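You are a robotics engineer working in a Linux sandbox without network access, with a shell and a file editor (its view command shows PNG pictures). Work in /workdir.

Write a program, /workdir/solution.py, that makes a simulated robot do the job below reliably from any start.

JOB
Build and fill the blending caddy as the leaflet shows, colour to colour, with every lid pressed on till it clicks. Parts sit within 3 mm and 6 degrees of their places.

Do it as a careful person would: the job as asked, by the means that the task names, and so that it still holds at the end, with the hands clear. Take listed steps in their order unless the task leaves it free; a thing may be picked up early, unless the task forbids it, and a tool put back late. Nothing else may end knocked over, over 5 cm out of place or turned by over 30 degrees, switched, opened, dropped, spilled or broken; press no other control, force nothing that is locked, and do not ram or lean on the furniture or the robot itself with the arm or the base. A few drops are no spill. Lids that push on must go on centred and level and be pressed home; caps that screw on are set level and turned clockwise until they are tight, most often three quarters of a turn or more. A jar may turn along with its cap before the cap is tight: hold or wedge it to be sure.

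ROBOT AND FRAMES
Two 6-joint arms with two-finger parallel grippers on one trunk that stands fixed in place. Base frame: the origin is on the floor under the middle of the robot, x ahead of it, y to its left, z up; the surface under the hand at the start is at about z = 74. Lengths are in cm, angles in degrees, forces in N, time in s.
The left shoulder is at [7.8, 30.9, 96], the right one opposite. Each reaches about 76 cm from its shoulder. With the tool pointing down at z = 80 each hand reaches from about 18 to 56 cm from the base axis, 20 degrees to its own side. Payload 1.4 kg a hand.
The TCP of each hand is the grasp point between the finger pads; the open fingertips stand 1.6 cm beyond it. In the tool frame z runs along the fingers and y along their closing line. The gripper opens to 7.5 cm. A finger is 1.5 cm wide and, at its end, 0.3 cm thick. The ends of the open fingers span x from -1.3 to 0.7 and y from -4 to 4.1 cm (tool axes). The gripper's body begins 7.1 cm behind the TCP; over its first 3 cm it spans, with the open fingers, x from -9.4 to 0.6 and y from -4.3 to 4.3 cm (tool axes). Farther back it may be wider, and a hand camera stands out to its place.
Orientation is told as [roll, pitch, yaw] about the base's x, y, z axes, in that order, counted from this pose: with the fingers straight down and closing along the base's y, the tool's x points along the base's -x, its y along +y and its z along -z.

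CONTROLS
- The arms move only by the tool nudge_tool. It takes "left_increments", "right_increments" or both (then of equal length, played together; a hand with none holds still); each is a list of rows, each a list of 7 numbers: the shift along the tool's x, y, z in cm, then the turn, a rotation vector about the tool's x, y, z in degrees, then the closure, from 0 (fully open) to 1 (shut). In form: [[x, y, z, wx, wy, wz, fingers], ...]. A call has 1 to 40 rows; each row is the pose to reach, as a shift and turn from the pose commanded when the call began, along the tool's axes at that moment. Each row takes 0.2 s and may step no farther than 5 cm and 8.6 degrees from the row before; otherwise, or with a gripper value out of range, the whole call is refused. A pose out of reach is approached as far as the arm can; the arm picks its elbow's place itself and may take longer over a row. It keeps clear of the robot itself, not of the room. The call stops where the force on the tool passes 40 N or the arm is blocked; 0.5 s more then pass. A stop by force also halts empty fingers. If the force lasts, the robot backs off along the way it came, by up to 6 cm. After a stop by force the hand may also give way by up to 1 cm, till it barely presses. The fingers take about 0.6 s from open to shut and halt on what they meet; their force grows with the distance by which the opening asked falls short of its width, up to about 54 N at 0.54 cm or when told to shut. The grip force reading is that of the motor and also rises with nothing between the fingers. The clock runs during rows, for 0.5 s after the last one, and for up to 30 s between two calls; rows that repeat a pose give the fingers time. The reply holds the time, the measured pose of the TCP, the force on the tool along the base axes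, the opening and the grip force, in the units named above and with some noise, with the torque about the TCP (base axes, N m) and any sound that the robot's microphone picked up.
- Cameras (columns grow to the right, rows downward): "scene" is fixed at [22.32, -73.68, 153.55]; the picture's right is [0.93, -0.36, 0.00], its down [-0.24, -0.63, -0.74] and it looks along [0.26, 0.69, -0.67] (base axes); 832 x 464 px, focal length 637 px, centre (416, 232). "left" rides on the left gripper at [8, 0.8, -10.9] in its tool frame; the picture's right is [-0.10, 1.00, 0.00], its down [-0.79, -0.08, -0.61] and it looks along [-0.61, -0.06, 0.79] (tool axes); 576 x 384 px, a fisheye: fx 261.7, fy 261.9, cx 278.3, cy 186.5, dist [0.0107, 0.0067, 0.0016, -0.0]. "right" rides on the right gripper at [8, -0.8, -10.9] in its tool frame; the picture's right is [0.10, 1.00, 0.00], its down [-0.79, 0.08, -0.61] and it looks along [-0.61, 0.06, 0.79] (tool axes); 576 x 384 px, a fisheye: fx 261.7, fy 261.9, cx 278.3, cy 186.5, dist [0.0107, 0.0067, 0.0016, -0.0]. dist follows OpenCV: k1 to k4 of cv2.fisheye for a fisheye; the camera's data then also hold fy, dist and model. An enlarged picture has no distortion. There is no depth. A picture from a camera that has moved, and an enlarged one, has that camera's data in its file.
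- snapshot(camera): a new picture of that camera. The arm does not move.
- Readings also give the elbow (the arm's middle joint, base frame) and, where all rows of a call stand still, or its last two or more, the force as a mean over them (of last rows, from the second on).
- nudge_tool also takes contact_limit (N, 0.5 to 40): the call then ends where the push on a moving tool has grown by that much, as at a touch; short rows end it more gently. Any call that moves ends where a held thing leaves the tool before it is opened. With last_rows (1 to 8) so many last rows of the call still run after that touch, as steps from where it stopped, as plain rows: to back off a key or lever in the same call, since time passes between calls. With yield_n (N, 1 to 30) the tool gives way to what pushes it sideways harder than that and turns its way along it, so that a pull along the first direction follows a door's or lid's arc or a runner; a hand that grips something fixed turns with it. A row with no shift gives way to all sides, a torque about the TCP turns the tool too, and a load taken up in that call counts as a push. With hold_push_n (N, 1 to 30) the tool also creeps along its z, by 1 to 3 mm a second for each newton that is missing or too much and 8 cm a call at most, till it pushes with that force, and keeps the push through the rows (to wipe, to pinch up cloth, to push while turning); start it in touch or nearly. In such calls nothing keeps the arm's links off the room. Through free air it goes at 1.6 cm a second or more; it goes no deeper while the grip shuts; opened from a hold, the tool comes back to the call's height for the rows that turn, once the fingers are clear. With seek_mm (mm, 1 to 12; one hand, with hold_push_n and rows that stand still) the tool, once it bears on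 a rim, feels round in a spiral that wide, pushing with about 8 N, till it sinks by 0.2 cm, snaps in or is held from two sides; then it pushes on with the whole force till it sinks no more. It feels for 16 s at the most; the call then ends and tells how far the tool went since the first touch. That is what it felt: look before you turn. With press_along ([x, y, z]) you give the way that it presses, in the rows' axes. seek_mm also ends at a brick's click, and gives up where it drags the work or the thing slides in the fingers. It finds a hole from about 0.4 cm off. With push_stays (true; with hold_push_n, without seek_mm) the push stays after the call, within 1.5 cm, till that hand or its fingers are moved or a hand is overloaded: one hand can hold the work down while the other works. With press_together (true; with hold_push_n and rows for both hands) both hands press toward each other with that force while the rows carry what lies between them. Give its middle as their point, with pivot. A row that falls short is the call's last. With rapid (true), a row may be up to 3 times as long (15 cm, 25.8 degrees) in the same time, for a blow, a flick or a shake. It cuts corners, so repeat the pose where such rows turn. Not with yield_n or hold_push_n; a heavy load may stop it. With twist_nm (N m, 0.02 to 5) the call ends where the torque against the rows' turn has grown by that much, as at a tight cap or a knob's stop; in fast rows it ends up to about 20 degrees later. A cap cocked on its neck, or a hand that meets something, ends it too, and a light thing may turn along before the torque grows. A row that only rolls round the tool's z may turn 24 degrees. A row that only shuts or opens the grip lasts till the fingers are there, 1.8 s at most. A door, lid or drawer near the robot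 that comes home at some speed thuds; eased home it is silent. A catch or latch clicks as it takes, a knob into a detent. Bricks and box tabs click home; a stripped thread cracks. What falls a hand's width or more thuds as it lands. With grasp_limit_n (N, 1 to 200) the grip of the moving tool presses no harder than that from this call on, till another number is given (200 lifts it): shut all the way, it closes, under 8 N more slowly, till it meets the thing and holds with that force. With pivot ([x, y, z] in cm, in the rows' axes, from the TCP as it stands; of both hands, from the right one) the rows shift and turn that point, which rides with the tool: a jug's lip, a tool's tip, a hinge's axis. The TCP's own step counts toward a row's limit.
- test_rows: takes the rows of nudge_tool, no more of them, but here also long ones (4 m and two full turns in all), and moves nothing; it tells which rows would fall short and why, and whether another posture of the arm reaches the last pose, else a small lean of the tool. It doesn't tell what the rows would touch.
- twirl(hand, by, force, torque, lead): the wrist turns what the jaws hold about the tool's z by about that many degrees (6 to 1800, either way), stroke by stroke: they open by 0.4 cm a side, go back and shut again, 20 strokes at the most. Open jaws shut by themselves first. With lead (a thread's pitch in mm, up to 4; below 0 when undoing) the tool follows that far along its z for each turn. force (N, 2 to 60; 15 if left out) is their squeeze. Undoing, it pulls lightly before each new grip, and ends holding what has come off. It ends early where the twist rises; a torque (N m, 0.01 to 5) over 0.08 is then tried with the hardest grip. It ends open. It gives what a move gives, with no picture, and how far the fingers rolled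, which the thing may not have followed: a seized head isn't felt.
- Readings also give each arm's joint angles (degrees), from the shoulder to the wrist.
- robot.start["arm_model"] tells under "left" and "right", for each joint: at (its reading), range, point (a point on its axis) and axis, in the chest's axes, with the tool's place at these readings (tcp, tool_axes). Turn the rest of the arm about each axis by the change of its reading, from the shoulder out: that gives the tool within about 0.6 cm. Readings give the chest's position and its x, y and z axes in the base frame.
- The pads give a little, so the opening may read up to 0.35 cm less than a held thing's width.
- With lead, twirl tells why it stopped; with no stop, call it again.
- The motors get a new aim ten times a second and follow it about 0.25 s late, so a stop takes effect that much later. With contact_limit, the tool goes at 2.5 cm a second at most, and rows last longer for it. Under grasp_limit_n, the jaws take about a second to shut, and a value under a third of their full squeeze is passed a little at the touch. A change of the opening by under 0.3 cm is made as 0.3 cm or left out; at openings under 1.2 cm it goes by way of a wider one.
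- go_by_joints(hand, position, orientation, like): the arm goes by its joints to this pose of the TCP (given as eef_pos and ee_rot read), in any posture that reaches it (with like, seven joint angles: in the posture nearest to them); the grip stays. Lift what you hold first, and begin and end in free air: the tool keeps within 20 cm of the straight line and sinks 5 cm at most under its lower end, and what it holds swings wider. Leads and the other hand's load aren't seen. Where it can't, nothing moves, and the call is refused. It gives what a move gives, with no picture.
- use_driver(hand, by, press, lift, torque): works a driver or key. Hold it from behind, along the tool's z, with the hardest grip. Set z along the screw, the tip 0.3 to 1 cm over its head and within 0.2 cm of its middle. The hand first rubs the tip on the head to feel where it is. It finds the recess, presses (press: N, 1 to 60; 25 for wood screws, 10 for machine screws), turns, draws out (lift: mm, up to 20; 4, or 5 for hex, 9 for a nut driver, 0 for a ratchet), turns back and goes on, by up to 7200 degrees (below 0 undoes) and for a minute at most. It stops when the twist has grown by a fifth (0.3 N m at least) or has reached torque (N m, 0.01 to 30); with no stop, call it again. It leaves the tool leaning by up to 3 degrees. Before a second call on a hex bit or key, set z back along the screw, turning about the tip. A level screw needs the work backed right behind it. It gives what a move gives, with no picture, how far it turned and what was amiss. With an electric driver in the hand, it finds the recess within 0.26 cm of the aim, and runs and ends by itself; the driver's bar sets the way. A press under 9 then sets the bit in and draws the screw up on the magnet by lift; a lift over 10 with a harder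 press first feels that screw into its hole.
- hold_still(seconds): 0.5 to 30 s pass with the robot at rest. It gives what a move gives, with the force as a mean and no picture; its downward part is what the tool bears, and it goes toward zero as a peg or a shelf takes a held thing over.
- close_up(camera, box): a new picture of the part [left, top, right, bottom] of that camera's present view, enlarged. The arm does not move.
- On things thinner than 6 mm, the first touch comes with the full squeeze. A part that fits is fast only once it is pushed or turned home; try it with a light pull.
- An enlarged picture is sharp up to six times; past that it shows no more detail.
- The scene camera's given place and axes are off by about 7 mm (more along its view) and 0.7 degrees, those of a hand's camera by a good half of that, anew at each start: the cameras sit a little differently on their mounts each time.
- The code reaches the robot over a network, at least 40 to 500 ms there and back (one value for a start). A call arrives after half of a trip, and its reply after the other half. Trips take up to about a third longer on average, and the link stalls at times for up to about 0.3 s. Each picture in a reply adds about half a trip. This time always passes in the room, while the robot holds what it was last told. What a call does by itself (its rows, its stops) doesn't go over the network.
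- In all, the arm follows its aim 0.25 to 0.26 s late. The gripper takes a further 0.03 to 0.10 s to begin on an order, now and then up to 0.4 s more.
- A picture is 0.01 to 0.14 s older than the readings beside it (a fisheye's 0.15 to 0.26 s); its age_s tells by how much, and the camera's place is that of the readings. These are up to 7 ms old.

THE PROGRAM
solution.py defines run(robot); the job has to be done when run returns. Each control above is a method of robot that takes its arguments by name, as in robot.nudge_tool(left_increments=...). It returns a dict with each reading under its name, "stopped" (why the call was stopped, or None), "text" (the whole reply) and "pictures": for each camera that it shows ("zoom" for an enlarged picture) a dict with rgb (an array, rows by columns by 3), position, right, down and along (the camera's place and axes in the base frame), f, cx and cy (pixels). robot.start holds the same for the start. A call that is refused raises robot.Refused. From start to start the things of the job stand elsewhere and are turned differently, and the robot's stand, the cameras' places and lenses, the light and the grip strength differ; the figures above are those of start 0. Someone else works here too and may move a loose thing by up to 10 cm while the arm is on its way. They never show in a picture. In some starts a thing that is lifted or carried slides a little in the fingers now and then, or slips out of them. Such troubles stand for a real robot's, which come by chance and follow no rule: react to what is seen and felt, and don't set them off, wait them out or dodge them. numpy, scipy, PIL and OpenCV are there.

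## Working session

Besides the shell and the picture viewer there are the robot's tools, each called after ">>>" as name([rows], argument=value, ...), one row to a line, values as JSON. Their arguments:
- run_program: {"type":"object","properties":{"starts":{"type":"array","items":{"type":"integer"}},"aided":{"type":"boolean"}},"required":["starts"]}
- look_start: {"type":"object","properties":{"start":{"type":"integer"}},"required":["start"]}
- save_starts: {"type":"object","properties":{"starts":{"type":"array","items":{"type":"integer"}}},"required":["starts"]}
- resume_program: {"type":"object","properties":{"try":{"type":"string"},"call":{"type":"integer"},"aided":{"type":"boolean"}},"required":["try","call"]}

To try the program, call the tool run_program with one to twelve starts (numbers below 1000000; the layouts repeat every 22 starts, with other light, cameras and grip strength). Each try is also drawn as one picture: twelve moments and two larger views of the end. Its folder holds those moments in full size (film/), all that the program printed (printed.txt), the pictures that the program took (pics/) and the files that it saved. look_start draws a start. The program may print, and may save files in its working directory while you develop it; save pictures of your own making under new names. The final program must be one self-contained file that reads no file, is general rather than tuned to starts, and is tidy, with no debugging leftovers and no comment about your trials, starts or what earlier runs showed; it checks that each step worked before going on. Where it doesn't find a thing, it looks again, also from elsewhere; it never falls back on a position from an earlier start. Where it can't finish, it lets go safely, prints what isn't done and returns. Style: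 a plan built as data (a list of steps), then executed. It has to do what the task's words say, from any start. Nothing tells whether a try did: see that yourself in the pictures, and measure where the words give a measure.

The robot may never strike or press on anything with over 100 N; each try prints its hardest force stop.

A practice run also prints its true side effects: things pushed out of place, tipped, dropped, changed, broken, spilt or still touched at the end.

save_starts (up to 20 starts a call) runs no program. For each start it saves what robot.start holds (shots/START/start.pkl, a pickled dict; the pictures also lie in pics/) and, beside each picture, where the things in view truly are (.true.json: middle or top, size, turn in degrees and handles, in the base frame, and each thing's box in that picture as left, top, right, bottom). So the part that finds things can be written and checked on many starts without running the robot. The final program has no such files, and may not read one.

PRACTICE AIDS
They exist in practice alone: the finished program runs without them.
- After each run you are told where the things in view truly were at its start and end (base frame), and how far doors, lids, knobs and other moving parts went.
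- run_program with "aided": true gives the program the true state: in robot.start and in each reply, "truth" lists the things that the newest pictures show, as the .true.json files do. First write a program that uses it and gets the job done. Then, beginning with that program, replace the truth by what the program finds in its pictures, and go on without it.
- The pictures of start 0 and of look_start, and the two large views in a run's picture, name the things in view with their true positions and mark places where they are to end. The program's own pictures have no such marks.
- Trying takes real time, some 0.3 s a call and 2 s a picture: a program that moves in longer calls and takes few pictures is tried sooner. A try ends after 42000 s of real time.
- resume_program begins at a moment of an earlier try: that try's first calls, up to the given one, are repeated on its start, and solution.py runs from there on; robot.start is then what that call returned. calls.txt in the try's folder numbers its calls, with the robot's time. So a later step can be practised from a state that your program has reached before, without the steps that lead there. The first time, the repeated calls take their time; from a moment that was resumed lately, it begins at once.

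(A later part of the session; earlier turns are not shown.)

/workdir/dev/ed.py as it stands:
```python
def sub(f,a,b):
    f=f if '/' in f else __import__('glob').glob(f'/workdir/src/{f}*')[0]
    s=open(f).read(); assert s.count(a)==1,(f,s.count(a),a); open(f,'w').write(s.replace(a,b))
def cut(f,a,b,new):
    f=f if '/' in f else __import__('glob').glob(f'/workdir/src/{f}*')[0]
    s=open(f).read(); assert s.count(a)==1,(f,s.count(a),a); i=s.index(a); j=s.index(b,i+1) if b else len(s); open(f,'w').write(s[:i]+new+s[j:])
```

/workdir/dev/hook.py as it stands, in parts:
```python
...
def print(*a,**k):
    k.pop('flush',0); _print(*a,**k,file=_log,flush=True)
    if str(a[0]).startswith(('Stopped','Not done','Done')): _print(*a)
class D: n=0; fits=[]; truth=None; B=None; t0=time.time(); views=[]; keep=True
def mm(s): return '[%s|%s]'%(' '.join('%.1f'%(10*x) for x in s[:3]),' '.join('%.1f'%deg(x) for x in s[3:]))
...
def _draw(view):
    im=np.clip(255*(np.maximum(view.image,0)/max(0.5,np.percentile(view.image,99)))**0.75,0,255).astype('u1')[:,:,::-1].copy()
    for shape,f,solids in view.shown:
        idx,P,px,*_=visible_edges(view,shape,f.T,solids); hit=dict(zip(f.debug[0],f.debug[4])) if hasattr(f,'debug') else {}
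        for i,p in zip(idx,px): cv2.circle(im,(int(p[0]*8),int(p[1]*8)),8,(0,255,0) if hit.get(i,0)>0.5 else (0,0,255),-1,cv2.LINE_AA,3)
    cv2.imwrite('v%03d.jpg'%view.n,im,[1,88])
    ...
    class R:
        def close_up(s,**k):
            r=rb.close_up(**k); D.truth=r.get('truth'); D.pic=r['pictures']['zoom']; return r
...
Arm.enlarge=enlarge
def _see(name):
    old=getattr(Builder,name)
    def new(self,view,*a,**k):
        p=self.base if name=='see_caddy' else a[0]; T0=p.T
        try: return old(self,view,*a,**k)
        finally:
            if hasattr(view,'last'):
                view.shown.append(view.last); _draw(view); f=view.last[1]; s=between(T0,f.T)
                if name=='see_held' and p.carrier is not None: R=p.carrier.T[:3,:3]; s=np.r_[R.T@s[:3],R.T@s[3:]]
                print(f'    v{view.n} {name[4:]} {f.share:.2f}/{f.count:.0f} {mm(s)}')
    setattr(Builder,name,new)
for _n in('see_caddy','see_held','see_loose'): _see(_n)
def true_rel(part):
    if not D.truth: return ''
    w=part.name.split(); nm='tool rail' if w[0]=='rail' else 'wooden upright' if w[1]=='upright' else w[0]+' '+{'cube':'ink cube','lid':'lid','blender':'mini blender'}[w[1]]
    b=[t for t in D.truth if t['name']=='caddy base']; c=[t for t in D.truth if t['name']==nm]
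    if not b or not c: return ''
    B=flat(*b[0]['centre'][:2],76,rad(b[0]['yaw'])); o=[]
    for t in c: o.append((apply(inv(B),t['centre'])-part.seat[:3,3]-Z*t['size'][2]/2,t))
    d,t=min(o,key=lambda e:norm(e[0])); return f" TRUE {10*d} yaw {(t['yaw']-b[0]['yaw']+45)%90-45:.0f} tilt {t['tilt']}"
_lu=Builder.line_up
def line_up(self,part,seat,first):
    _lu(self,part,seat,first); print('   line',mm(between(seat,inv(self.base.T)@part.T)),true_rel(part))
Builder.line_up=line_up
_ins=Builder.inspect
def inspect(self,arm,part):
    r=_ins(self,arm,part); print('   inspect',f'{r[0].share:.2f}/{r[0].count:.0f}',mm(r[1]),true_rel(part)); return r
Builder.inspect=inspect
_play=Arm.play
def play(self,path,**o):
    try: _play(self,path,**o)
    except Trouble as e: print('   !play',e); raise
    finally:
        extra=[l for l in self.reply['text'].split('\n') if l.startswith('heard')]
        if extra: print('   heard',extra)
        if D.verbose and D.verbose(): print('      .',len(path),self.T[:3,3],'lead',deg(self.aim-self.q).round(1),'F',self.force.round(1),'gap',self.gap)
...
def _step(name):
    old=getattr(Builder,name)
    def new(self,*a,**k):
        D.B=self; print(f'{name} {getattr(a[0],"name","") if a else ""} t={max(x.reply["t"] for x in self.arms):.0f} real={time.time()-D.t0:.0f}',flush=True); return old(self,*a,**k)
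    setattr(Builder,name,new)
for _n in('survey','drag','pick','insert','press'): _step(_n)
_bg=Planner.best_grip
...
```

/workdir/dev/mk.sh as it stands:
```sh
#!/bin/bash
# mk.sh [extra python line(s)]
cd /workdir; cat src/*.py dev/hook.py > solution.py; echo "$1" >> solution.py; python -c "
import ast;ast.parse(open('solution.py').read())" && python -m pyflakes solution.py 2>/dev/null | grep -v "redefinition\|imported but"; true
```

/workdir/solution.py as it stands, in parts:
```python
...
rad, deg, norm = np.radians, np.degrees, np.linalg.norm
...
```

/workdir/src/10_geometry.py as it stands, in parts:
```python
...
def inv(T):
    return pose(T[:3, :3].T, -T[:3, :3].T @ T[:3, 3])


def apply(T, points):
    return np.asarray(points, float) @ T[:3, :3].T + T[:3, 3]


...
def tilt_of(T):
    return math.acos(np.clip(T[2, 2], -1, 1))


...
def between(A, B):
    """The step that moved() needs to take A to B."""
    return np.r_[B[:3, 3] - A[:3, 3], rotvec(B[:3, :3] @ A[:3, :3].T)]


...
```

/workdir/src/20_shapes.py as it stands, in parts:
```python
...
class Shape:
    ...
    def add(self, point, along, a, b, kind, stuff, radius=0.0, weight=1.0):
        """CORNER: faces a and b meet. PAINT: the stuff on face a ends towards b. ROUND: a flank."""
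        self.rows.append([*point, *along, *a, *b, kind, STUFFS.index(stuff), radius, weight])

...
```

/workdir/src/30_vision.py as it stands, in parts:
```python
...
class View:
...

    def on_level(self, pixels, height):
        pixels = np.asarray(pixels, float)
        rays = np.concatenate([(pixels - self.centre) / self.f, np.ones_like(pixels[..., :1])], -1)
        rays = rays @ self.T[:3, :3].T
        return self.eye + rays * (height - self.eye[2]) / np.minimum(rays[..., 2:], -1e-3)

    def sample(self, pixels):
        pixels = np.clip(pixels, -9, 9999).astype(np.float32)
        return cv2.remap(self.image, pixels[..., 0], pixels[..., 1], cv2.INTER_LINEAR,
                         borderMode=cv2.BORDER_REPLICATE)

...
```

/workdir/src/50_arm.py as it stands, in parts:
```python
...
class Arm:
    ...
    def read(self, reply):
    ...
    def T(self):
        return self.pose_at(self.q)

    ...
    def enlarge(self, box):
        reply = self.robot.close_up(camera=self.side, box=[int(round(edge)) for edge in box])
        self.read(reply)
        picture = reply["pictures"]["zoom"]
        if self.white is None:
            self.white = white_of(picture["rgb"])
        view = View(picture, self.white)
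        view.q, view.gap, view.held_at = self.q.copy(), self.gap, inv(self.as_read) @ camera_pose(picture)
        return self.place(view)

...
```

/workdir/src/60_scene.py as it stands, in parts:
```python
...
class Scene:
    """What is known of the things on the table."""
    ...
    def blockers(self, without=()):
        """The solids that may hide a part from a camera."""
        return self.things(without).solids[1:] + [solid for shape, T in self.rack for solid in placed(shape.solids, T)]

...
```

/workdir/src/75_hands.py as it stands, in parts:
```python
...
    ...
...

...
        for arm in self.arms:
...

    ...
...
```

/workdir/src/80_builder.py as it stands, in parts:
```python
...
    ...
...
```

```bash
            T = pinch(np.r_[point[:2], TABLE + 1], rad(yaw), rad(pitch), 0) @ shift(-Z * height)
            if room(self.things, hand_shape(OPEN), T) > 2.5:
                options.append((self.strain(arm, T, OPEN, 0) + 0.1 * height, arm, T))
        for cost, arm, T in sorted(options, key=lambda option: option[0]):
            eye = apply(T, arm.camera[:3, 3])
            if cost < math.inf and all(norm(eye - other) > 11 for other in eyes):
                eyes.append(eye)
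                yield arm, arm.joints(T)

''')
sub('70','''def turns_of(kind):''','''@dataclass
class Place:
    T: np.ndarray
    cost: float


def cost_of(option):
    return option.cost


def turns_of(kind):''')
sub('70','''@dataclass
class Grip:''','''CHANCE = np.random.default_rng(0)


@dataclass
class Grip:''')
sub('70','''    free = scene.bare & (GRID[..., 0] > 20)
    for part in scene.loose():
        free &= ~footprint(apply(part.T, part.shape.points), 0.5)
    depth = depth_in(free)
''','''    depth = scene.vacant(scene.bare)
''')
EOF
cat > ../src/75_hands.py <<'EOF'
# ---------------------------------------------------------------- looking

LOOKOUTS = rad([[25, 8, 84, 85, 0, 0], [10, 28, 65, 75, 0, 0], [-16, 28, 65, 75, 0, 0], [-42, 28, 65, 75, 0, 0],
                [-32, 10, 84, 83, 0, 0]])
WIDE_BOX, FINGER_BOX = (110, 0, 446, 260), (180, 90, 376, 286)


class Hands:
    """Both arms: how they get about, and what they find out with their cameras."""

    def __init__(self, robot):
        self.arms = [Arm(robot, side) for side in ("left", "right")]
        self.scene = Scene()
        self.base = self.scene.base
        self.heading = 0.0
        self.setbacks = 0

    def planner(self, without=(), care=1.0):
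        return Planner(self.scene, without, care, whim=2.0 * self.setbacks)

    def load(self, arm):
        return next((part for part in self.scene.parts.values() if part.carrier is arm), None)

    def park(self, arm):
        if norm(arm.aim - arm.posture(REST)) > 0.1:
            arm.swing(self.planner(care=0.3).way(arm, arm.posture(REST), self.load(arm)))

    def travel(self, arm, q):
        self.park(self.arms[arm is self.arms[0]])
        load = self.load(arm)
        arm.swing(self.planner(care=0.3).way(arm, q, load), pace=2.5 if load else 3.5, rest=3)

    def check_hold(self, arm):
        part = self.load(arm)
        if part and arm.gap < arm.width - 0.5:
            part.lose()
            raise Trouble(f"the {part.name} has slipped from the hand")

    def back_off(self):
        """After a setback: lifts the hands clear, and gives up the place of whatever has left them."""
        for arm in self.arms:
            with contextlib.suppress(Trouble):
                arm.play([arm.aim] * 4)
            with contextlib.suppress(Trouble):
                self.check_hold(arm)
            if arm.T[2, 3] < TABLE + 18:
                with contextlib.suppress(Trouble):
                    arm.glide(raised(arm.T, 2 + (self.load(arm).kind.entry if self.load(arm) else 1)), lead=0)

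    # ------------------------------------------------------------ from afar

    def sweep(self):
        """Wide views of the whole table, each with the arm that took it."""
        views = []
        for arm in self.arms:
            for q in LOOKOUTS + rad(CHANCE.normal(size=LOOKOUTS.shape) * (4, 1, 1, 0, 2, 8)) * min(self.setbacks, 1):
                arm.swing([arm.posture(q)], rest=3)
                views.append((arm, arm.enlarge(WIDE_BOX)))
                if arm.mount_share < 0.9 and q[0] < 0:
                    self.find_fingers(arm)
            arm.swing([arm.posture(REST)])
        return views

    @staticmethod
    def find_fingers(arm):
        """Measures how the camera sits on the hand."""
        view = arm.enlarge(FINGER_BOX)
        view.T, view.eye, view.covers = view.held_at, view.held_at[:3, 3], []
        found = fit(view, fingers_shape(view.gap), np.eye(4), spread(0.4, 0.4, 0.25, 0.25))
        if found.good() and found.share > arm.mount_share:
            arm.mount, arm.mount_share = inv(found.T), found.share

    def find_base(self, view):
        """The best fit of the caddy anywhere in a view."""
        mounted = [part for part in self.scene.parts.values() if part.carrier is self.base]
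        solids, caddy = self.scene.blockers(mounted), self.scene.caddy()
        fits = [fit(view, caddy, T, spread(0.8, 1.5, 3, 4), solids)
                for T in candidates(view, self.base.shape, shift(Z * BASE_TOP), GRID.reshape(-1, 3), 3)]
        return max(fits, key=lambda found: found.count, default=Fit(None))

    def calibrate(self, views):
        """Finds the offsets of the joints that make all views agree on one level base."""
        records = []
        for arm, view in views:
            found = self.find_base(arm.place(view))
            if found.good(0.75, 150):
                doubt = 4 * np.linalg.inv(found.information + 1e-6 * np.eye(6)) + spread(0.1, 0.1, 0.25, 0.25) ** 2
                records.append((arm, view, inv(view.T) @ found.T, np.linalg.cholesky(np.linalg.inv(doubt)).T))
                self.base.put(found.T)
        if len({arm.side for arm, *_ in records}) < 2:
            raise Trouble("the base was not seen from both hands")

        def misses(x):
            self.arms[0].offsets, self.arms[1].offsets = x[:6], x[6:12]
            self.base.put(flat(x[12], x[13], BASE_TOP, x[14]))
            return np.concatenate([x[:12] / rad(2)] + [
                weight @ between(arm.pose_at(view.q) @ arm.mount @ view.held_at @ seen, self.base.T)
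                for arm, view, seen, weight in records])

        first = np.r_[np.zeros(12), self.base.T[:2, 3], yaw_of(self.base.T)]
        misses(least_squares(misses, first, loss="soft_l1", f_scale=2).x)

    def survey(self):
        for arm in self.arms:
            arm.swing([arm.posture(REST)])
        views = self.sweep()
        if not all(arm.mount_share for arm in self.arms):
            raise Trouble("the fingers are not seen clearly")
        self.calibrate(views)
        self.heading = yaw_of(self.base.T)
        views = [arm.place(view) for arm, view in views]
        self.scene.chart(views)
        self.scene.spot_all(views)

    def overlook(self, point, radius, count):
        """Views of the table round a point from several sides, each taken with an empty hand."""
        arms = [arm for arm in self.arms if not self.load(arm)]
        for arm, q in itertools.islice(self.planner().vantages(arms, point), count):
            self.travel(arm, q)
            yield arm.look(corners((2 * radius, 2 * radius, 0), (*point[:2], MAT)))

    def look_all_over(self):
        for arm in self.arms:
            self.park(arm)
        return [view for _, view in self.sweep()]

    def search(self, part):
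        """Looks for a part round the place where it last was, and then wherever its colour shows."""
        def places():
            if part.last is not None:
                yield part.last, 14
            yield from ((point, 6) for point in self.scene.hints(part, self.look_all_over()))

        for point, radius in places():
            best = Fit(None)
            for view in self.overlook(point, radius, 3):
                best = max(best, self.scene.recognise(part, view, point, radius), key=merit)
                if best.good(0.8, 40):
                    break
            if best.good(0.65):
                return part.put(best.T)
        raise Trouble(f"the {part.name} is not to be found")

    def search_base(self):
        def views():
            yield from self.overlook(self.base.last, 20, 2)
            yield from self.look_all_over()

        for view in views():
            found = self.find_base(view)
            if found.good(0.75, 150):
                self.base.last = None
                return self.base.put(levelled(found.T, BASE_TOP))
        raise Trouble("the base is not to be found")

    # ------------------------------------------------------------ from near by

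    def see_caddy(self, view, first, without=()):
        """Fits the caddy to a view: the first from this side, or one that follows it."""
        others = [part for part in (*map(self.load, self.arms), *without) if part]
        solids = [solid for part in others + self.scene.loose() for solid in placed(part.shape.solids, part.T)]
        guess, caddy = levelled(self.base.T, BASE_TOP) if first else self.base.T, self.scene.caddy(without)
        for sigma in (spread(0.15, 0.15, 0.4, 0.4), spread(0.6, 0.4, 1, 1.5), spread(1.2, 0.5, 1.5, 4))[first:2 + first]:
            found = fit(view, caddy, guess, sigma, solids)
            if found.good(0.7, 25):
                return self.base.put(found.T)
        self.base.last = self.base.middle
        raise Trouble("the base is not where it was")

    def see_whole_caddy(self, arm, without=()):
        self.see_caddy(arm.look(apply(self.base.T, self.base.shape.points)), True, without)

    def see_held(self, view, part):
        """Fits a held part, which may have slid between the fingers or swung about their closing line."""
        arm, solids, best = part.carrier, self.scene.blockers(), Fit(None)
        self.check_hold(arm)
        steps = hinged(arm.T[:3, :3], part.T[:3, 3] - apply(arm.T, Z))
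        for slide, swing in ((0.15, 2), (0.5, 10), (1, 25)):
            sigma = steps * (slide, 0.08, slide, rad(1), rad(swing), rad(1))
            best = max(best, fit(view, part.shape, part.T, sigma, solids), key=merit)
            if best.good(0.8, 20):
                break
        if not best.good(0.6, 20):
            raise Trouble(f"the {part.name} is not seen in the hand")
        part.put(best.T, arm)

    def see_loose(self, view, part):
        """Fits a loose part to a near view; says whether it is there."""
        solids = self.scene.blockers([part])
        sigma = spread(0.5, 0.3, 4 if part.kind in (CUBE, LID) else 1.2, 2 if part.kind is RAIL else 6)
        best = fit(view, part.shape, part.T, sigma, solids)
        if not best.good(0.7 if part.kind is BLENDER else 0.85):
            best = max(best, self.scene.recognise(part, view, part.middle, 3.5), key=merit)
        if best.good():
            part.put(nearest_turn(part.kind, fit(view, part.shape, best.T, 0.5 * sigma, solids, False).T, part.T))
        return best.good()

    def see_neighbours(self, view, part):
        for other in self.scene.loose([part]):
            if other.kind is not RAIL and norm(other.middle - part.middle) < 9 and view.shows(other.middle)[0]:
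                found = fit(view, other.shape, other.T, spread(0.6, 0.3, 3, 6), self.scene.blockers([other]))
                if found.good(0.8, 40):
                    other.put(found.T)

    def see_seated(self, view, part):
        """Fits a part that has been set on the caddy; gives the fit and how far it is from its seat."""
        self.see_caddy(view, False, [part])
        solids, seat = self.scene.blockers([part]), self.base.T @ self.scene.seat_of(part)
        steps = hinged(np.eye(3), part.T[:3, 3] - part.middle)
        found = fit(view, part.shape, part.T, steps @ spread(0.12, 0.15, 1.5, 1.5), solids)
        if not found.good(0.85):
            loose = fit(view, part.shape, part.T, steps @ spread(0.3, 0.4, 6, 4), solids)
            found = loose if loose.share > found.share + 0.1 else found
        found.T = nearest_turn(part.kind, found.T, seat)
        return found, between(seat, found.T) * (1, 1, 1, 1, 1, part.kind is not BLENDER)


EOF
cat > ../src/80_builder.py <<'EOF'
# ---------------------------------------------------------------- doing the job

class Builder(Hands):
    """The steps of the job. Each can be begun again after a setback."""

    def draw_base(self):
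        """Slides the base to where the arms reach all of it with ease, as far as that can be done."""
        for _ in range(4):
            if self.base.last is not None:
                self.search_base()
            way = way_for_base(self.scene, [arm.root for arm in self.arms], self.heading)
            if not way:
                return
            try:
                self.drag(way)
            except Trouble as trouble:
                print(f"Sliding the base: {trouble}.")
                self.base.last = self.base.middle
                self.back_off()

    def drag(self, way):
        """Pinches the base in two of its pockets, takes some of its weight and slides it along."""
        planner, options = self.planner(), []
        for arm, x, yaw, pitch in itertools.product(self.arms, (-PITCH, 0, PITCH), (1, -1), range(-30, 31, 10)):
            G = pinch(np.array((x, POCKET_ROW, -0.5)), yaw * math.pi / 2, rad(pitch), 0.5)
            strains = [planner.strain(arm, raised(T @ G, 1), 7.0, 2) for T in [self.base.T] + way[1::2]]
            count = int(np.isfinite(np.cumsum(strains)).sum())
            if count > 1:
                options.append((np.mean(strains[:count]) + abs(x) - 5 * count, arm, G, 2 * count - 2))
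        if not options:
            raise Trouble("no hand reaches the base")
        _, arm, G, count = min(options, key=lambda option: option[0])
        arm.open_to(7.0)
        self.travel(arm, arm.joints(raised(self.base.T @ G, 3)))
        self.see_whole_caddy(arm)
        self.close_in(arm, self.base.T @ G, 0.9)
        hold = inv(levelled(self.base.T, BASE_TOP)) @ arm.T
        try:
            arm.grip(2 * PITCH - 3.43, 54)
            start = arm.T
            for T in [levelled(self.base.T, BASE_TOP)] * 2 + way[:count] + way[count - 1:count]:
                height = min(arm.T[2, 3] + 0.03 * (arm.force[2] + 4.5), start[2, 3] + 0.3)
                arm.glide(raised(T @ hold, height - start[2, 3]), 0.5, 1)
            arm.glide(arm.T, lead=0)
        finally:
            self.base.put(levelled(arm.T @ inv(hold), BASE_TOP))
            arm.open_to(6.2)
        arm.glide(raised(arm.T, 3.5), lead=0)
        self.see_whole_caddy(arm)

    @staticmethod
    def close_in(arm, T, height):
        """Brings open fingers down round a thing from this far above."""
        arm.glide(raised(T, height))
        arm.settle(raised(T, height), Z, 0.12)
        arm.glide(T, 0.5, contact_limit=12)
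        arm.settle(T, Z, 0.07, 2)

    def fit_in(self, name):
        """Brings a part to its seat from wherever it is, and makes sure of it there."""
        part = self.scene.parts[name]
        if part.carrier in self.arms and self.setbacks % 2 == 0:
            self.lay_down(part)
        for _ in range(5):
            if self.base.last is not None:
                self.search_base()
            if part.local is None:
                self.search(part)
            if part.carrier is None:
                self.pick(part)
            if part.carrier is self.base:
                self.review(part)
            elif self.setting(part).cost < math.inf:
                self.insert(part)
            else:
                self.lay_down(part)
            if part.carrier is self.base and part.kind is LID and not part.fast:
                self.press(part)
            if part.fast:
                return
        raise Trouble(f"the {name} is not in its place")

    def pick(self, part):
        for _ in range(4):
            grip, before = self.planner([part]).best_grip(self.arms, part), part.T
            arm, T = grip.arm, part.T @ grip.G
            over = apply(part.T, part.shape.points)[:, 2].max() - apply(T, FINGERTIP)[:, 2].min()
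            arm.open_to(grip.opening)
            self.travel(arm, arm.joints(raised(T, over + 1.5)))
            view = arm.look(part.surroundings(4))
            if not self.see_loose(view, part):
                part.lose()
                raise Trouble(f"the {part.name} is not where it was")
            self.see_neighbours(view, part)
            clear = room(self.scene.things([part]), hand_shape(round(grip.opening, 1)), part.T @ grip.G)
            if norm(between(before, part.T) * (1, 1, 1, 8, 8, 8)) < 1.5 and clear > 0.1:
                break
        self.close_in(arm, part.T @ grip.G, over + 0.5)
        try:
            arm.grip(grip.width, part.kind.squeeze)
        except Trouble:
            arm.open_to(grip.opening)
            raise
        part.local, part.carrier = inv(grip.G), arm
        arm.glide(raised(arm.T, part.kind.entry + 1.2), 0.6)
        self.see_held(arm.look(part.surroundings(0.5)), part)

    def setting(self, part):
        return Planner(self.scene, care=0.4).setting(part.carrier, part, inv(part.local), part.carrier.width)

    def line_up(self, part, seat):
        """Measures the held part and its place in one picture."""
        around = apply(self.base.T @ seat, corners((8, 8, 0), Z * part.kind.entry))
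        view = part.carrier.look(np.vstack([apply(part.T, part.shape.points), around]))
        self.see_held(view, part)
        self.see_caddy(view, False)
        if self.setting(part).cost == math.inf:
            raise Trouble(f"the {part.name} cannot be set in as it is held")

    def insert(self, part):
        """Lines a held part up with its seat and lowers it; where it meets a rim, lifts it and lines it up anew."""
        arm, entry, seat = part.carrier, part.kind.entry, self.setting(part).T

        def above(height, aside=(0, 0, 0)):
            return raised(self.base.T @ shift(aside) @ seat, height) @ inv(part.local)

        self.travel(arm, arm.joints(above(entry + 1.8)))
        self.see_whole_caddy(arm)
        self.line_up(part, seat)
        arm.glide(above(entry + 0.45))
        arm.settle(above(entry + 0.45), part.local[:3, 3], 0.1)
        self.line_up(part, seat)
        arm.heard = ""
        for peck in range(8):
            aside = rot(Z * 2.4 * peck) @ X * 0.08 * (peck > 2)
            arm.glide(above(entry + 0.2, aside), lead=1 if peck == 0 else 0)
            arm.settle(above(entry + 0.2, aside), part.local[:3, 3], 0.04, 5)
            if self.lower(arm, above(0, aside), entry, 4.5 + 0.5 * peck) < 0.55 * entry:
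                break
            arm.glide(above(entry + 0.3), lead=0)
            self.line_up(part, seat)
        else:
            raise Trouble(f"the {part.name} does not go in")
        self.check_hold(arm)
        self.let_go(part, self.base.T @ seat, self.base)
        self.inspect(arm, part)
        part.fast = part.kind is not LID or "snap" in arm.heard

    @staticmethod
    def lower(arm, T, entry, force):
        """Lowers the tool towards T until something bears it; gives the height above T at which that is."""
        rest, before = arm.force[2], math.inf
        for _ in range(24):
            height, push = between(T, arm.T)[2], arm.force[2] - rest
            if push > force and (before - height < 0.1 or push > 2 * force) or height < -0.8:
                break
            step = 0.2 if height > entry - 0.4 else np.clip(0.5 * height, 0.2, 0.8)
            arm.glide(raised(T, height - step), 0.4, 3)
            before = height
        return height

    @staticmethod
    def let_go(part, T, carrier=None):
        arm = part.carrier
        arm.glide(arm.T, lead=0.3)
        part.put(T, carrier)
        arm.open_to(arm.gap + 0.7)
        arm.glide(raised(arm.T, 3.2), lead=0)

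    def lay_down(self, part):
        """Lays a held part on a clear spot, from where it can be taken anew."""
        arm, G = part.carrier, inv(part.local)
        T = self.planner(care=0.4).staging(arm, part, G, arm.width).T
        if T is None:
            raise Trouble(f"there is no room to lay the {part.name} down")
        self.travel(arm, arm.joints(raised(T @ G, 2)))
        with contextlib.suppress(Trouble):
            self.see_held(arm.look(part.surroundings(0.5)), part)
        if part.carrier is arm:
            arm.settle(raised(T @ inv(part.local), 1.2), part.local[:3, 3], 0.15)
            self.lower(arm, T @ inv(part.local), 0, 3.5)
            self.let_go(part, T)

    def inspect(self, arm, part):
        """Checks that a part sits in its place; one that does not counts as loose again."""
        found, miss = self.see_seated(arm.look(part.surroundings(3.5)), part)
        if not found.good():
            part.lose()
            raise Trouble(f"the {part.name} is not seen in its place")
        if norm(miss[:2]) > 0.28 or miss[2] > 0.32 + 0.1 * (part.kind is LID) or norm(miss[3:]) > rad(5):
            part.fast = False
            part.put(found.T)
            raise Trouble(f"the {part.name} sits awry")
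        part.local = levelled(inv(self.base.T) @ found.T, part.seat[2, 3])

    def review(self, part):
        """Goes back to a part on the caddy to inspect it."""
        arms = [arm for arm in self.arms if not self.load(arm)]
        for arm, q in itertools.islice(self.planner().vantages(arms, part.middle), 1):
            self.travel(arm, q)
            self.see_whole_caddy(arm, [part])
            self.inspect(arm, part)
            part.fast |= part.kind is not LID

    def press(self, part):
        """Presses on the middle of a lid with the shut fingers until it clicks."""
        planner, options = self.planner([part]), []
        for arm, yaw, pitch in itertools.product(self.arms, range(0, 360, 30), range(-30, 31, 10)):
            G = pinch(Z * 1.1, rad(yaw), rad(pitch), 0)
            q = arm.joints(part.T @ G)
            effort = np.abs(arm.torques(q, Z * 25)[3:]).max() ** 2 + 0.5 * norm(q - arm.q)
            options.append((planner.strain(arm, raised(part.T @ G, 0.7), 0.0, 2) + effort, arm, G))
        cost, arm, G = min(options, key=lambda option: option[0])
        if cost == math.inf:
            raise Trouble(f"no hand reaches the {part.name}")
        arm.open_to(0)
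        self.travel(arm, arm.joints(raised(part.T @ G, 2.5)))
        self.see_whole_caddy(arm, [part])
        self.inspect(arm, part)
        arm.glide(raised(part.T @ G, 0.6))
        arm.settle(raised(part.T @ G, 0.6), 1.6 * Z, 0.08)
        rest, arm.heard = arm.force[2], ""
        self.lower(arm, part.T @ G, 0, 3)
        for _ in range(8):
            if "snap" in arm.heard or arm.force[2] - rest > 30:
                break
            arm.play([arm.aim + arm.torques(arm.q, -Z * 5) / STIFFNESS * t for t in (0.5, 1, 1, 1)])
        arm.glide(raised(arm.T, 2.5), lead=0)
        self.inspect(arm, part)
        if "snap" not in arm.heard and self.setbacks < 3:
            raise Trouble(f"the {part.name} has not clicked")
        part.fast = True

    def check_caddy(self):
        """Looks the finished caddy over, and sees again to any part that does not show in its place."""
        doubtful = {part for part in self.scene.parts.values() if not part.fast}
        if not doubtful:
            if self.base.last is not None:
                self.search_base()
            doubtful = set(self.scene.parts.values())
            for x in (-PITCH, PITCH):
                for view in self.overlook(apply(self.base.T, X * x), 14, 1):
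                    self.see_caddy(view, True)
                    doubtful -= {part for part in doubtful if self.shows_seated(view, part)}
        for part in self.scene.parts.values():
            if part in doubtful:
                self.fit_in(part.name)

    def shows_seated(self, view, part):
        """Whether what is to be seen of a part lies where it should."""
        found = fit(view, part.shape, part.T, spread(0.08, 0.08, 1, 1), self.scene.blockers([part]))
        return found.good(0.6, 10) or part.kind is CUBE

    def stand_clear(self):
        """Lays down whatever is still held and takes the hands away."""
        for arm in self.arms:
            if self.load(arm):
                self.lay_down(self.load(arm))
        for arm in self.arms:
            self.park(arm)


EOF
cat > ../src/90_plan.py <<'EOF'
# ---------------------------------------------------------------- the plan

@dataclass(frozen=True)
class Step:
    words: str
    action: object
    arguments: tuple = ()
    tries: int = 9


PLAN = [
    Step("find the parts", Builder.survey, tries=3),
    Step("draw the base within reach", Builder.draw_base, tries=2),
    *[Step(f"set the {colour} ink cube in its pocket", Builder.fit_in, (f"{colour} cube",)) for colour in COLOURS],
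    *[Step(f"press the {colour} lid on", Builder.fit_in, (f"{colour} lid",)) for colour in COLOURS],
    *[Step(f"stand the {nth} upright in its slot", Builder.fit_in, (f"{nth} upright",)) for nth in ("first", "second")],
    Step("lay the rail on the uprights", Builder.fit_in, ("rail",)),
    *[Step(f"hang the {colour} blender in the rail", Builder.fit_in, (f"{colour} blender",)) for colour in COLOURS],
    Step("look the caddy over", Builder.check_caddy, tries=4),
]
LAST_STEP = Step("take the hands clear", Builder.stand_clear, tries=4)


def perform(builder, step):
    """Tries a step until it has worked; says whether it has."""
    for setbacks in range(step.tries):
        builder.setbacks = setbacks
        try:
            step.action(builder, *step.arguments)
            return True
        except Trouble as trouble:
            print(f"Trying to {step.words}: {trouble}.")
            builder.back_off()
    return False


def run(robot):
    builder, left = Builder(robot), list(PLAN)
    while left and perform(builder, left[0]):
        left.pop(0)
    if not perform(builder, LAST_STEP):
        left.append(LAST_STEP)
    print("Not done: " + "; ".join(step.words for step in left) if left else "Done: the caddy is built and filled.")
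EOF
python - <<'EOF'
from ed import *
sub('50','self.offsets, self.mount, self.white = np.zeros(6), np.eye(4), None','self.offsets, self.mount, self.mount_share, self.white = np.zeros(6), np.eye(4), 0.0, None')
sub('60','''    def spot_all(self, views):''','''    def hints(self, part, views):
        """A few points at which wide views show something like a part that is lying in any way."""
        solids, fits, points = self.blockers([part]), [], []
        spots = GRID[self.table]
        rests = [shift(Z * part.kind.foot)] + [raised(T, MAT) for T in part.rests() if tilt_of(T) > 0.5]
        for view, rest in itertools.product(views, rests):
            for T in candidates(view, part.shape, rest, spots, 2, solids):
                fits.append(fit(view, part.shape, T, spread(0.5, 0.6, 5, 10), solids))
        for found in sorted(fits, key=merit, reverse=True):
            point = apply(found.T, part.centre)
            if all(norm(point - other) > 5 for other in points):
                points.append(point)
        return points[:3]

    def spot_all(self, views):''')
cut('55','''    yield Part("rail"''',None,'''    for colour, x in COLUMNS.items():
        yield Part(f"{colour} cube", CUBE, cube_shape(colour), shift((x, POCKET_ROW, -POCKET_DEPTH)))
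    for colour, x in COLUMNS.items():
        yield Part(f"{colour} lid", LID, lid_shape(colour), shift((x, POCKET_ROW, CUBE_BODY - POCKET_DEPTH)),
                   f"{colour} cube")
    for name, x in (("first upright", -SLOT_X), ("second upright", SLOT_X)):
        yield Part(name, UPRIGHT, upright_shape(), shift((x, SLOT_ROW, -SLOT_DEPTH)))
    yield Part("rail", RAIL, rail_shape(), shift((0, SLOT_ROW, rail_height)))
    for colour, x in COLUMNS.items():
        yield Part(f"{colour} blender", BLENDER, blender_shape(colour), shift((x, SLOT_ROW, rail_height + 1 - HANDLE)),
                   "rail")


''')
EOF
cd ..; cat src/*.py > /tmp/a.py; python -m pyflakes /tmp/a.py; python -c "
import pickle;r=pickle.load(open('/workdir/shots/'+sorted(__import__('os').listdir('/workdir/shots'))[0]+'/start.pkl','rb'));print(r.keys())"; ls runs/017_start9/pics | tail -3; grep -n "mean force" -r dev/*.py | head -3
```

```text
dict_keys(['stopped', 'text', 't', 'left_eef_pos', 'left_ee_rot', 'left_wrist_force', 'left_wrist_torque', 'left_finger_gap', 'left_grasp_force', 'left_joint angles', 'left_elbow', 'right_eef_pos', 'right_ee_rot', 'right_wrist_force', 'right_wrist_torque', 'right_finger_gap', 'right_grasp_force', 'right_joint angles', 'right_elbow', 'chest position', 'chest axes', 'pictures', 'arm_model'])
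197_zoom.png
205_zoom.json
205_zoom.png
dev/exp4.py:23:            T[2,3]=z; r=a.go(T,hold=4,speed=1.5); print(z,a.T[:3,3],deg(a.aim-a.q),r.get('left_mean force'),r['t'],r['left_wrist_torque'])
python3.13: No module named pyflakes
```

```bash
cd /workdir/dev; python - <<'EOF'
from ed import *
sub('80','''        if part.carrier in self.arms and self.setbacks % 2 == 0:
            self.lay_down(part)
        for _ in range(5):
            if self.base.last is not None:
                self.search_base()
''','''        self.search_base()
        if part.carrier in self.arms and self.setbacks % 2 == 0:
            self.lay_down(part)
        for _ in range(5):
''')
sub('80','''            if self.base.last is not None:
                self.search_base()
            way =''','''            self.search_base()
            way =''')
sub('80','''            if self.base.last is not None:
                self.search_base()
            doubtful''','''            self.search_base()
            doubtful''')
sub('75','''    def search_base(self):
        def views():
            yield from self.overlook(self.base.last, 20, 2)
            yield from self.look_all_over()

        for view in views():''','''    def search_base(self):
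        """Looks for the base, if it has gone missing."""
        def views():
            yield from self.overlook(self.base.last, 20, 2)
            yield from self.look_all_over()

        if self.base.last is None:
            return
        for view in views():''')
h='/workdir/dev/hook.py'
cut(h,'def _see(name):','def true_rel','''def _see(name):
    old=getattr(Builder,name)
    def new(self,view,*a,**k):
        p=self.base if name=='see_caddy' else a[0]; T0=p.T; view.last=None
        try: return old(self,view,*a,**k)
        finally:
            if view.last and p.local is not None:
                shape,f,solids=view.last
                if name=='see_seated': return_=None
                view.shown.append(view.last); _draw(view); s=between(T0,f.T if name=='see_seated' else p.T)
                if name=='see_held' and p.carrier is not None: R=p.carrier.T[:3,:3]; s=np.r_[R.T@s[:3],R.T@s[3:]]
                print(f'    v{view.n} {name[4:]} {f.share:.2f}/{f.count:.0f} {mm(s)}')
    setattr(Builder,name,new)
for _n in('see_caddy','see_held','see_loose'): _see(_n)
_rec=Scene.recognise
def recognise(self,part,view,*a):
    t=time.process_time(); f=_rec(self,part,view,*a)
    if hasattr(f,'debug'): view.shown.append((part.shape,f,self.blockers([part]))); _draw(view)
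    print(f'    v{view.n} recognise {part.name} {f.share:.2f}/{f.count:.0f} at',apply(f.T,part.centre),'tilt %.0f'%deg(tilt_of(f.T)),'cpu %.1f'%(time.process_time()-t),true_abs(part)); return f
Scene.recognise=recognise
def true_name(part):
    w=part.name.split(); return 'tool rail' if w[0]=='rail' else 'wooden upright' if w[1]=='upright' else w[0]+' '+{'cube':'ink cube','lid':'lid','blender':'mini blender'}[w[1]]
def true_abs(part): return ' '.join(f"TRUE {t['centre']} tilt {t['tilt']}" for t in D.truth or () if t['name']==true_name(part))
''')
sub(h,'''    w=part.name.split(); nm='tool rail' if w[0]=='rail' else 'wooden upright' if w[1]=='upright' else w[0]+' '+{'cube':'ink cube','lid':'lid','blender':'mini blender'}[w[1]]
''','''    nm=true_name(part)
''')
cut(h,'_lu=Builder.line_up','_play=','''_lu=Builder.line_up
def line_up(self,part,seat):
    _lu(self,part,seat); print('   line',mm(between(seat,inv(self.base.T)@part.T)),true_rel(part))
Builder.line_up=line_up
_ss=Builder.see_seated
def see_seated(self,view,part):
    r=_ss(self,view,part); view.shown.append((part.shape,r[0],self.scene.blockers([part]))); _draw(view); print(f'   v{view.n} seated',f'{r[0].share:.2f}/{r[0].count:.0f}',mm(r[1]),true_rel(part)); return r
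Builder.see_seated=see_seated
_lo=Builder.lower
def lower(arm,T,entry,force):
    h=_lo(arm,T,entry,force); print('   lower %.2f of %.2f'%(h,entry),mm(between(T,arm.T)),'F',arm.force.round(1)); return h
Builder.lower=staticmethod(lower)
''')
sub(h,"print('   heard',extra)","print('   heard',extra,'F',self.force.round(1))")
sub(h,"for _n in('survey','drag','pick','insert','press'): _step(_n)","for _n in('drag','pick','insert','press','search','lay_down','review','look_all_over'): _step(_n)")
sub(h,"real={time.time()-D.t0:.0f}","real={time.time()-D.t0:.0f} cpu={time.process_time():.0f}")
sub(h,"if str(a[0]).startswith(('Stopped','Not done','Done')): _print(*a)","if str(a[0]).startswith(('Trying','Sliding','Not done','Done')): _print(*a)")
s=open(h).read()+'''_run=run
def run(robot):
    try: _run(robot)
    except Exception: print('CRASH',traceback.format_exc()); raise
    print('END t=%.0f real=%.0f cpu=%.0f'%(max(a.reply['t'] for a in D.B.arms),time.time()-D.t0,time.process_time()))
'''
open(h,'w').write(s)
EOF
cat > lint.py <<'EOF'
import ast,sys,builtins,glob
src=''.join(open(f).read() for f in sorted(glob.glob('/workdir/src/*.py'))); t=ast.parse(src)
defined=set(dir(builtins)); used=[]; attrs=set(); defs=[]
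for n in ast.walk(t):
    if isinstance(n,(ast.FunctionDef,ast.ClassDef)): defined.add(n.name); defs.append(n.name)
    elif isinstance(n,ast.arg): defined.add(n.arg)
    elif isinstance(n,ast.alias): defined.add((n.asname or n.name).split('.')[0]); defs.append((n.asname or n.name))
    elif isinstance(n,ast.ExceptHandler) and n.name: defined.add(n.name)
    elif isinstance(n,ast.Name):
        if isinstance(n.ctx,ast.Store): defined.add(n.id); defs.append(n.id)
        else: used.append(n.id)
    elif isinstance(n,ast.Attribute): attrs.add(n.attr)
print('undefined',set(used)-defined); print('unused',set(defs)-set(used)-attrs-{'run','_','__init__'})
print('long',[(i+1,len(l)) for i,l in enumerate(src.split('\n')) if len(l)>120],len(src.split('\n')))
EOF
python lint.py; ./mk.sh "PLAN=[PLAN[k] for k in (0,1,2,7)]"
```

```text
undefined set()
unused {'on_level'}
long [(1265, 123), (1490, 121)] 1847
```

>>> run_program(starts=[1], aided=true)

```text
start 1: the program crashed; ended at 7 s after 4 calls; force stops 0; side effects: none; picture: runs/018_start1/film.png
truly, at the start (base frame, cm): caddy base middle [50.0, 13.2, 75.0], turned -160.0 degrees; pink ink cube middle [46.7, 37.0, 75.9], turned 12.0 degrees; pink mini blender middle [57.5, -19.5, 80.0], turned -99.0 degrees; orange ink cube middle [50.0, 43.6, 75.9], turned -133.0 degrees; orange mini blender middle [59.7, -5.9, 80.0], turned -99.0 degrees; yellow ink cube middle [60.9, 42.1, 75.9], turned -110.0 degrees; yellow mini blender middle [56.7, -24.1, 80.0], turned -99.0 degrees; teal ink cube middle [41.8, 30.7, 75.9], turned -14.0 degrees; teal mini blender middle [59.0, -10.4, 80.0], turned -99.0 degrees; purple ink cube middle [39.7, 39.6, 75.9], turned -75.0 degrees; purple mini blender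 middle [58.2, -15.0, 80.0], turned -99.0 degrees; wooden upright middle [50.3, -7.6, 79.3], turned -99.0 degrees; wooden upright middle [48.4, -19.4, 79.3], turned -99.0 degrees; tool rail middle [41.2, -12.1, 76.2], turned -99.0 degrees; pink lid middle [56.7, 31.0, 75.4], turned -97.0 degrees; orange lid middle [58.7, 47.8, 75.4], turned 96.0 degrees
truly, at the end (base frame, cm): caddy base middle [50.0, 13.2, 75.0], turned -160.0 degrees; pink ink cube middle [46.7, 37.0, 75.9], turned 12.0 degrees; pink mini blender middle [57.5, -19.5, 80.0], turned -99.0 degrees; orange ink cube middle [50.0, 43.6, 75.9], turned -133.0 degrees; orange mini blender middle [59.7, -5.9, 80.0], turned -99.0 degrees; yellow ink cube middle [60.9, 42.1, 75.9], turned -110.0 degrees; yellow mini blender middle [56.7, -24.1, 80.0], turned -99.0 degrees; teal ink cube middle [41.8, 30.7, 75.9], turned -14.0 degrees; teal mini blender middle [59.0, -10.4, 80.0], turned -99.0 degrees; purple ink cube middle [39.7, 39.6, 75.9], turned -75.0 degrees; purple mini blender middle [58.2, -15.0, 80.0], turned -99.0 degrees; wooden upright middle [50.3, -7.6, 79.3], turned -99.0 degrees; wooden upright middle [48.4, -19.4, 79.3], turned -99.0 degrees; tool rail middle [41.2, -12.1, 76.2], turned -99.0 degrees; pink lid middle [56.7, 31.0, 75.4], turned -97.0 degrees; orange lid middle [58.7, 47.8, 75.4], turned 96.0 degrees
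Traceback (most recent call last):
  File "solution.py", line 1957, in run
    try: _run(robot)
         ~~~~^^^^^^^
  File "solution.py", line 1842, in run
    while left and perform(builder, left[0]):
                   ~~~~~~~^^^^^^^^^^^^^^^^^^
  File "solution.py", line 1832, in perform
    step.action(builder, *step.arguments)
    ~~~~~~~~~~~^^^^^^^^^^^^^^^^^^^^^^^^^^
  File "solution.py", line 1430, in survey
    views = self.sweep()
  File "solution.py", line 1382, in sweep
    views.append((arm, arm.enlarge(WIDE_BOX)))
                       ~~~~~~~~~~~^^^^^^^^^^
  File "solution.py", line 1873, in enlarge
    try: v=_enl(self,box)
           ~~~~^^^^^^^^^^
  File "solution.py", line 744, in enlarge
    self.read(reply)
    ~~~~~~~~~^^^^^^^
  File "solution.py", line 649, in read
    angles = reply[self.side + "_ee_rot"]
             ~~~~~^^^^^^^^^^^^^^^^^^^^^^^
KeyError: 'left_ee_rot'
```

```bash
cd /workdir/dev; python - <<'EOF'
from ed import *
sub('50','''        reply = self.robot.close_up(camera=self.side, box=[int(round(edge)) for edge in box])
        self.read(reply)
        picture = reply["pictures"]["zoom"]
''','''        picture = self.robot.close_up(camera=self.side, box=[int(round(edge)) for edge in box])["pictures"]["zoom"]
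''')
cut('30','    def on_level','    def sample','')
EOF
./mk.sh ""
```

```text
(no output)
```

>>> run_program(starts=[1,6,9], aided=true)

```text
start 1: the program ran to its end; ended at 931 s after 577 calls; force stops 0; side effects: none; picture: runs/019_start1/film.png
truly, at the start (base frame, cm): caddy base middle [50.0, 13.2, 75.0], turned -160.0 degrees; pink ink cube middle [46.7, 37.0, 75.9], turned 12.0 degrees; pink mini blender middle [57.5, -19.5, 80.0], turned -99.0 degrees; orange ink cube middle [50.0, 43.6, 75.9], turned -133.0 degrees; orange mini blender middle [59.7, -5.9, 80.0], turned -99.0 degrees; yellow ink cube middle [60.9, 42.1, 75.9], turned -110.0 degrees; yellow mini blender middle [56.7, -24.1, 80.0], turned -99.0 degrees; teal ink cube middle [41.8, 30.7, 75.9], turned -14.0 degrees; teal mini blender middle [59.0, -10.4, 80.0], turned -99.0 degrees; purple ink cube middle [39.7, 39.6, 75.9], turned -75.0 degrees; purple mini blender middle [58.2, -15.0, 80.0], turned -99.0 degrees; wooden upright middle [50.3, -7.6, 79.3], turned -99.0 degrees; wooden upright middle [48.4, -19.4, 79.3], turned -99.0 degrees; tool rail middle [41.2, -12.1, 76.2], turned -99.0 degrees; pink lid middle [56.7, 31.0, 75.4], turned -97.0 degrees; orange lid middle [58.7, 47.8, 75.4], turned 96.0 degrees
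truly, at the end (base frame, cm): caddy base middle [38.4, 11.0, 75.0], turned -180.0 degrees; pink ink cube middle [46.8, 13.8, 76.4], turned 0.0 degrees; pink mini blender middle [58.2, -19.0, 80.0], turned -104.0 degrees; orange ink cube middle [42.6, 13.8, 76.4], turned -180.0 degrees; orange mini blender middle [61.4, -5.6, 80.0], turned -104.0 degrees; yellow ink cube middle [38.4, 13.8, 76.4], turned -90.0 degrees; yellow mini blender middle [57.1, -23.4, 80.0], turned -104.0 degrees; teal ink cube middle [34.1, 13.9, 76.4], turned 0.0 degrees; teal mini blender middle [60.3, -10.1, 80.0], turned -104.0 degrees; purple ink cube middle [30.0, 13.8, 76.4], turned -90.0 degrees; purple mini blender middle [59.3, -14.5, 80.0], turned -104.0 degrees; wooden upright middle [52.0, -6.5, 79.3], turned -104.0 degrees; wooden upright middle [49.6, 7.7, 79.1], turned -180.0 degrees; tool rail middle [42.5, -10.5, 76.2], turned -104.0 degrees; pink lid middle [46.8, 13.8, 77.4], turned -90.0 degrees; orange lid middle [42.6, 13.8, 77.4], turned 90.0 degrees
Sliding the base: stopped in row 3 (left hand): the held thing left the tool; the commanded pose is now the measured one.
Trying to stand the second upright in its slot: there is no way to take the second upright to its place.
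Trying to stand the second upright in its slot: there is no way to take the second upright to its place.
Trying to stand the second upright in its slot: there is no way to take the second upright to its place.
Trying to stand the second upright in its slot: there is no way to take the second upright to its place.
Trying to stand the second upright in its slot: there is no way to take the second upright to its place.
Trying to stand the second upright in its slot: there is no way to take the second upright to its place.
Trying to stand the second upright in its slot: there is no way to take the second upright to its place.
Trying to stand the second upright in its slot: there is no way to take the second upright to its place.
Trying to stand the second upright in its slot: there is no way to take the second upright to its place.
Not done: stand the second upright in its slot; lay the rail on the uprights; hang the pink blender in the rail; hang the orange blender in the rail; hang the yellow blender in the rail; hang the teal blender in the rail; hang the purple blender in the rail; look the caddy over

start 6: the program ran to its end; ended at 1431 s after 697 calls; force stops 0; side effects: none; picture: runs/019_start6/film.png
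truly, at the start (base frame, cm): caddy base middle [48.7, 11.6, 75.0], turned -90.0 degrees; pink ink cube middle [43.0, 37.3, 75.9], turned -86.0 degrees; pink mini blender middle [51.5, -20.9, 80.0], turned -90.0 degrees; orange ink cube middle [30.1, 49.5, 75.7], turned 121.0 degrees; orange mini blender middle [51.5, -7.1, 80.0], turned -90.0 degrees; yellow ink cube middle [42.0, 31.7, 75.9], turned -83.0 degrees; yellow mini blender middle [51.5, -25.5, 80.0], turned -90.0 degrees; teal ink cube middle [55.9, 35.6, 75.7], turned 45.0 degrees; teal mini blender middle [51.5, -11.7, 80.0], turned -90.0 degrees; purple ink cube middle [40.4, 44.7, 75.9], turned -110.0 degrees; purple mini blender middle [51.5, -16.3, 80.0], turned -90.0 degrees; wooden upright middle [42.5, -10.3, 79.3], turned -90.0 degrees; wooden upright middle [42.5, -22.3, 79.3], turned -90.0 degrees; tool rail middle [34.2, -16.3, 76.2], turned -90.0 degrees; pink lid middle [53.8, 28.9, 75.4], turned 137.0 degrees; orange lid middle [31.5, 27.4, 75.1], turned 166.0 degrees
truly, at the end (base frame, cm): caddy base middle [30.5, 11.0, 75.0], turned -86.0 degrees; pink ink cube middle [27.1, 19.1, 76.4], turned -86.0 degrees; pink mini blender middle [51.6, -21.1, 80.0], turned -90.0 degrees; orange ink cube middle [27.3, 15.0, 76.4], turned 94.0 degrees; orange mini blender middle [51.5, -7.3, 80.0], turned -90.0 degrees; yellow ink cube middle [27.7, 10.8, 76.4], turned -176.0 degrees; yellow mini blender middle [51.6, -25.7, 80.0], turned -90.0 degrees; teal ink cube middle [27.9, 6.6, 76.4], turned -86.0 degrees; teal mini blender middle [51.5, -11.9, 80.0], turned -90.0 degrees; purple ink cube middle [28.2, 2.3, 76.4], turned 94.0 degrees; purple mini blender middle [51.5, -16.5,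 80.0], turned -90.0 degrees; wooden upright middle [43.3, -15.0, 75.9], turned 90.0 degrees; wooden upright middle [38.7, -13.1, 76.0], turned 180.0 degrees; tool rail middle [34.2, -16.5, 76.2], turned -90.0 degrees; pink lid middle [27.1, 19.1, 77.4], turned -176.0 degrees; orange lid middle [27.3, 15.0, 77.4], turned 4.0 degrees
Sliding the base: stopped in row 4 (left hand): the held thing left the tool; the commanded pose is now the measured one.
Trying to set the yellow ink cube in its pocket: stopped in row 9 (left hand): the held thing left the tool; the commanded pose is now the measured one.
Trying to press the pink lid on: the base is not where it was.
Trying to stand the second upright in its slot: the second upright is not where it was.
Trying to stand the second upright in its slot: the second upright is not where it was.
Trying to stand the second upright in its slot: there is no way to take the second upright to its place.
Trying to stand the second upright in its slot: there is no way to take the second upright to its place.
Trying to stand the second upright in its slot: there is no way to take the second upright to its place.
Trying to stand the second upright in its slot: there is no way to take the second upright to its place.
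Trying to stand the second upright in its slot: there is no way to take the second upright to its place.
Trying to stand the second upright in its slot: there is no way to take the second upright to its place.
Trying to stand the second upright in its slot: there is no way to take the second upright to its place.
Not done: stand the second upright in its slot; lay the rail on the uprights; hang the pink blender in the rail; hang the orange blender in the rail; hang the yellow blender in the rail; hang the teal blender in the rail; hang the purple blender in the rail; look the caddy over

start 9: the program ran to its end; ended at 742 s after 440 calls; force stops 0; side effects: bc orange lid is still touched; picture: runs/019_start9/film.png
truly, at the start (base frame, cm): caddy base middle [50.9, -1.8, 75.0], turned -165.0 degrees; pink ink cube middle [45.4, 17.3, 75.9], turned 2.0 degrees; pink mini blender middle [54.9, -44.1, 80.0], turned -109.0 degrees; orange ink cube middle [43.8, 33.2, 75.9], turned -23.0 degrees; orange mini blender middle [59.3, -31.0, 80.0], turned -109.0 degrees; yellow ink cube middle [60.2, 23.0, 75.5], turned -93.0 degrees; yellow mini blender middle [53.4, -48.4, 80.0], turned -109.0 degrees; teal ink cube middle [38.6, 16.0, 75.9], turned -95.0 degrees; teal mini blender middle [57.9, -35.3, 80.0], turned -109.0 degrees; purple ink cube middle [54.3, 26.4, 75.9], turned 82.0 degrees; purple mini blender middle [56.4, -39.7, 80.0], turned -109.0 degrees; wooden upright middle [49.8, -31.1, 79.3], turned -109.0 degrees; wooden upright middle [45.9, -42.5, 79.3], turned -109.0 degrees; tool rail middle [40.0, -34.1, 76.2], turned -109.0 degrees; pink lid middle [53.7, 12.9, 75.4], turned 172.0 degrees; orange lid middle [59.7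, 29.9, 75.2], turned -91.0 degrees
truly, at the end (base frame, cm): caddy base middle [38.7, -1.7, 75.0], turned -178.0 degrees; pink ink cube middle [47.0, 1.6, 76.4], turned 2.0 degrees; pink mini blender middle [54.9, -44.1, 80.0], turned -109.0 degrees; orange ink cube middle [42.8, 1.4, 76.4], turned 2.0 degrees; orange mini blender middle [59.3, -31.0, 80.0], turned -109.0 degrees; yellow ink cube middle [38.6, 1.2, 76.4], turned -88.0 degrees; yellow mini blender middle [53.4, -48.4, 80.0], turned -109.0 degrees; teal ink cube middle [34.4, 1.1, 76.4], turned -88.0 degrees; teal mini blender middle [57.9, -35.3, 80.0], turned -109.0 degrees; purple ink cube middle [30.2, 0.9, 76.4], turned -88.0 degrees; purple mini blender middle [56.4, -39.7, 80.0], turned -109.0 degrees; wooden upright middle [49.8, -31.1, 79.3], turned -109.0 degrees; wooden upright middle [45.9, -42.5, 79.3], turned -109.0 degrees; tool rail middle [40.0, -34.1, 76.2], turned -109.0 degrees; pink lid middle [47.0, 1.6, 77.4], turned -178.0 degrees; orange lid middle [42.9, 1.1, 92.6], turned -88.0 degrees
Trying to press the pink lid on: the base is not where it was.
Trying to press the pink lid on: the pink lid has not clicked.
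Trying to press the pink lid on: the pink lid has not clicked.
Trying to press the orange lid on: the orange lid is not seen in the hand.
Trying to press the orange lid on: the orange lid is not seen in the hand.
Trying to press the orange lid on: there is no room to lay the orange lid down.
Trying to press the orange lid on: the orange lid is not seen in the hand.
Trying to press the orange lid on: there is no room to lay the orange lid down.
Trying to press the orange lid on: the orange lid is not seen in the hand.
Trying to press the orange lid on: there is no room to lay the orange lid down.
Trying to press the orange lid on: the orange lid is not seen in the hand.
Trying to press the orange lid on: there is no room to lay the orange lid down.
Trying to take the hands clear: there is no room to lay the orange lid down.
Trying to take the hands clear: there is no room to lay the orange lid down.
Trying to take the hands clear: there is no room to lay the orange lid down.
Trying to take the hands clear: there is no room to lay the orange lid down.
Not done: press the orange lid on; press the yellow lid on; press the teal lid on; press the purple lid on; stand the first upright in its slot; stand the second upright in its slot; lay the rail on the uprights; hang the pink blender in the rail; hang the orange blender in the rail; hang the yellow blender in the rail; hang the teal blender in the rail; hang the purple blender in the rail; look the caddy over; take the hands clear
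```

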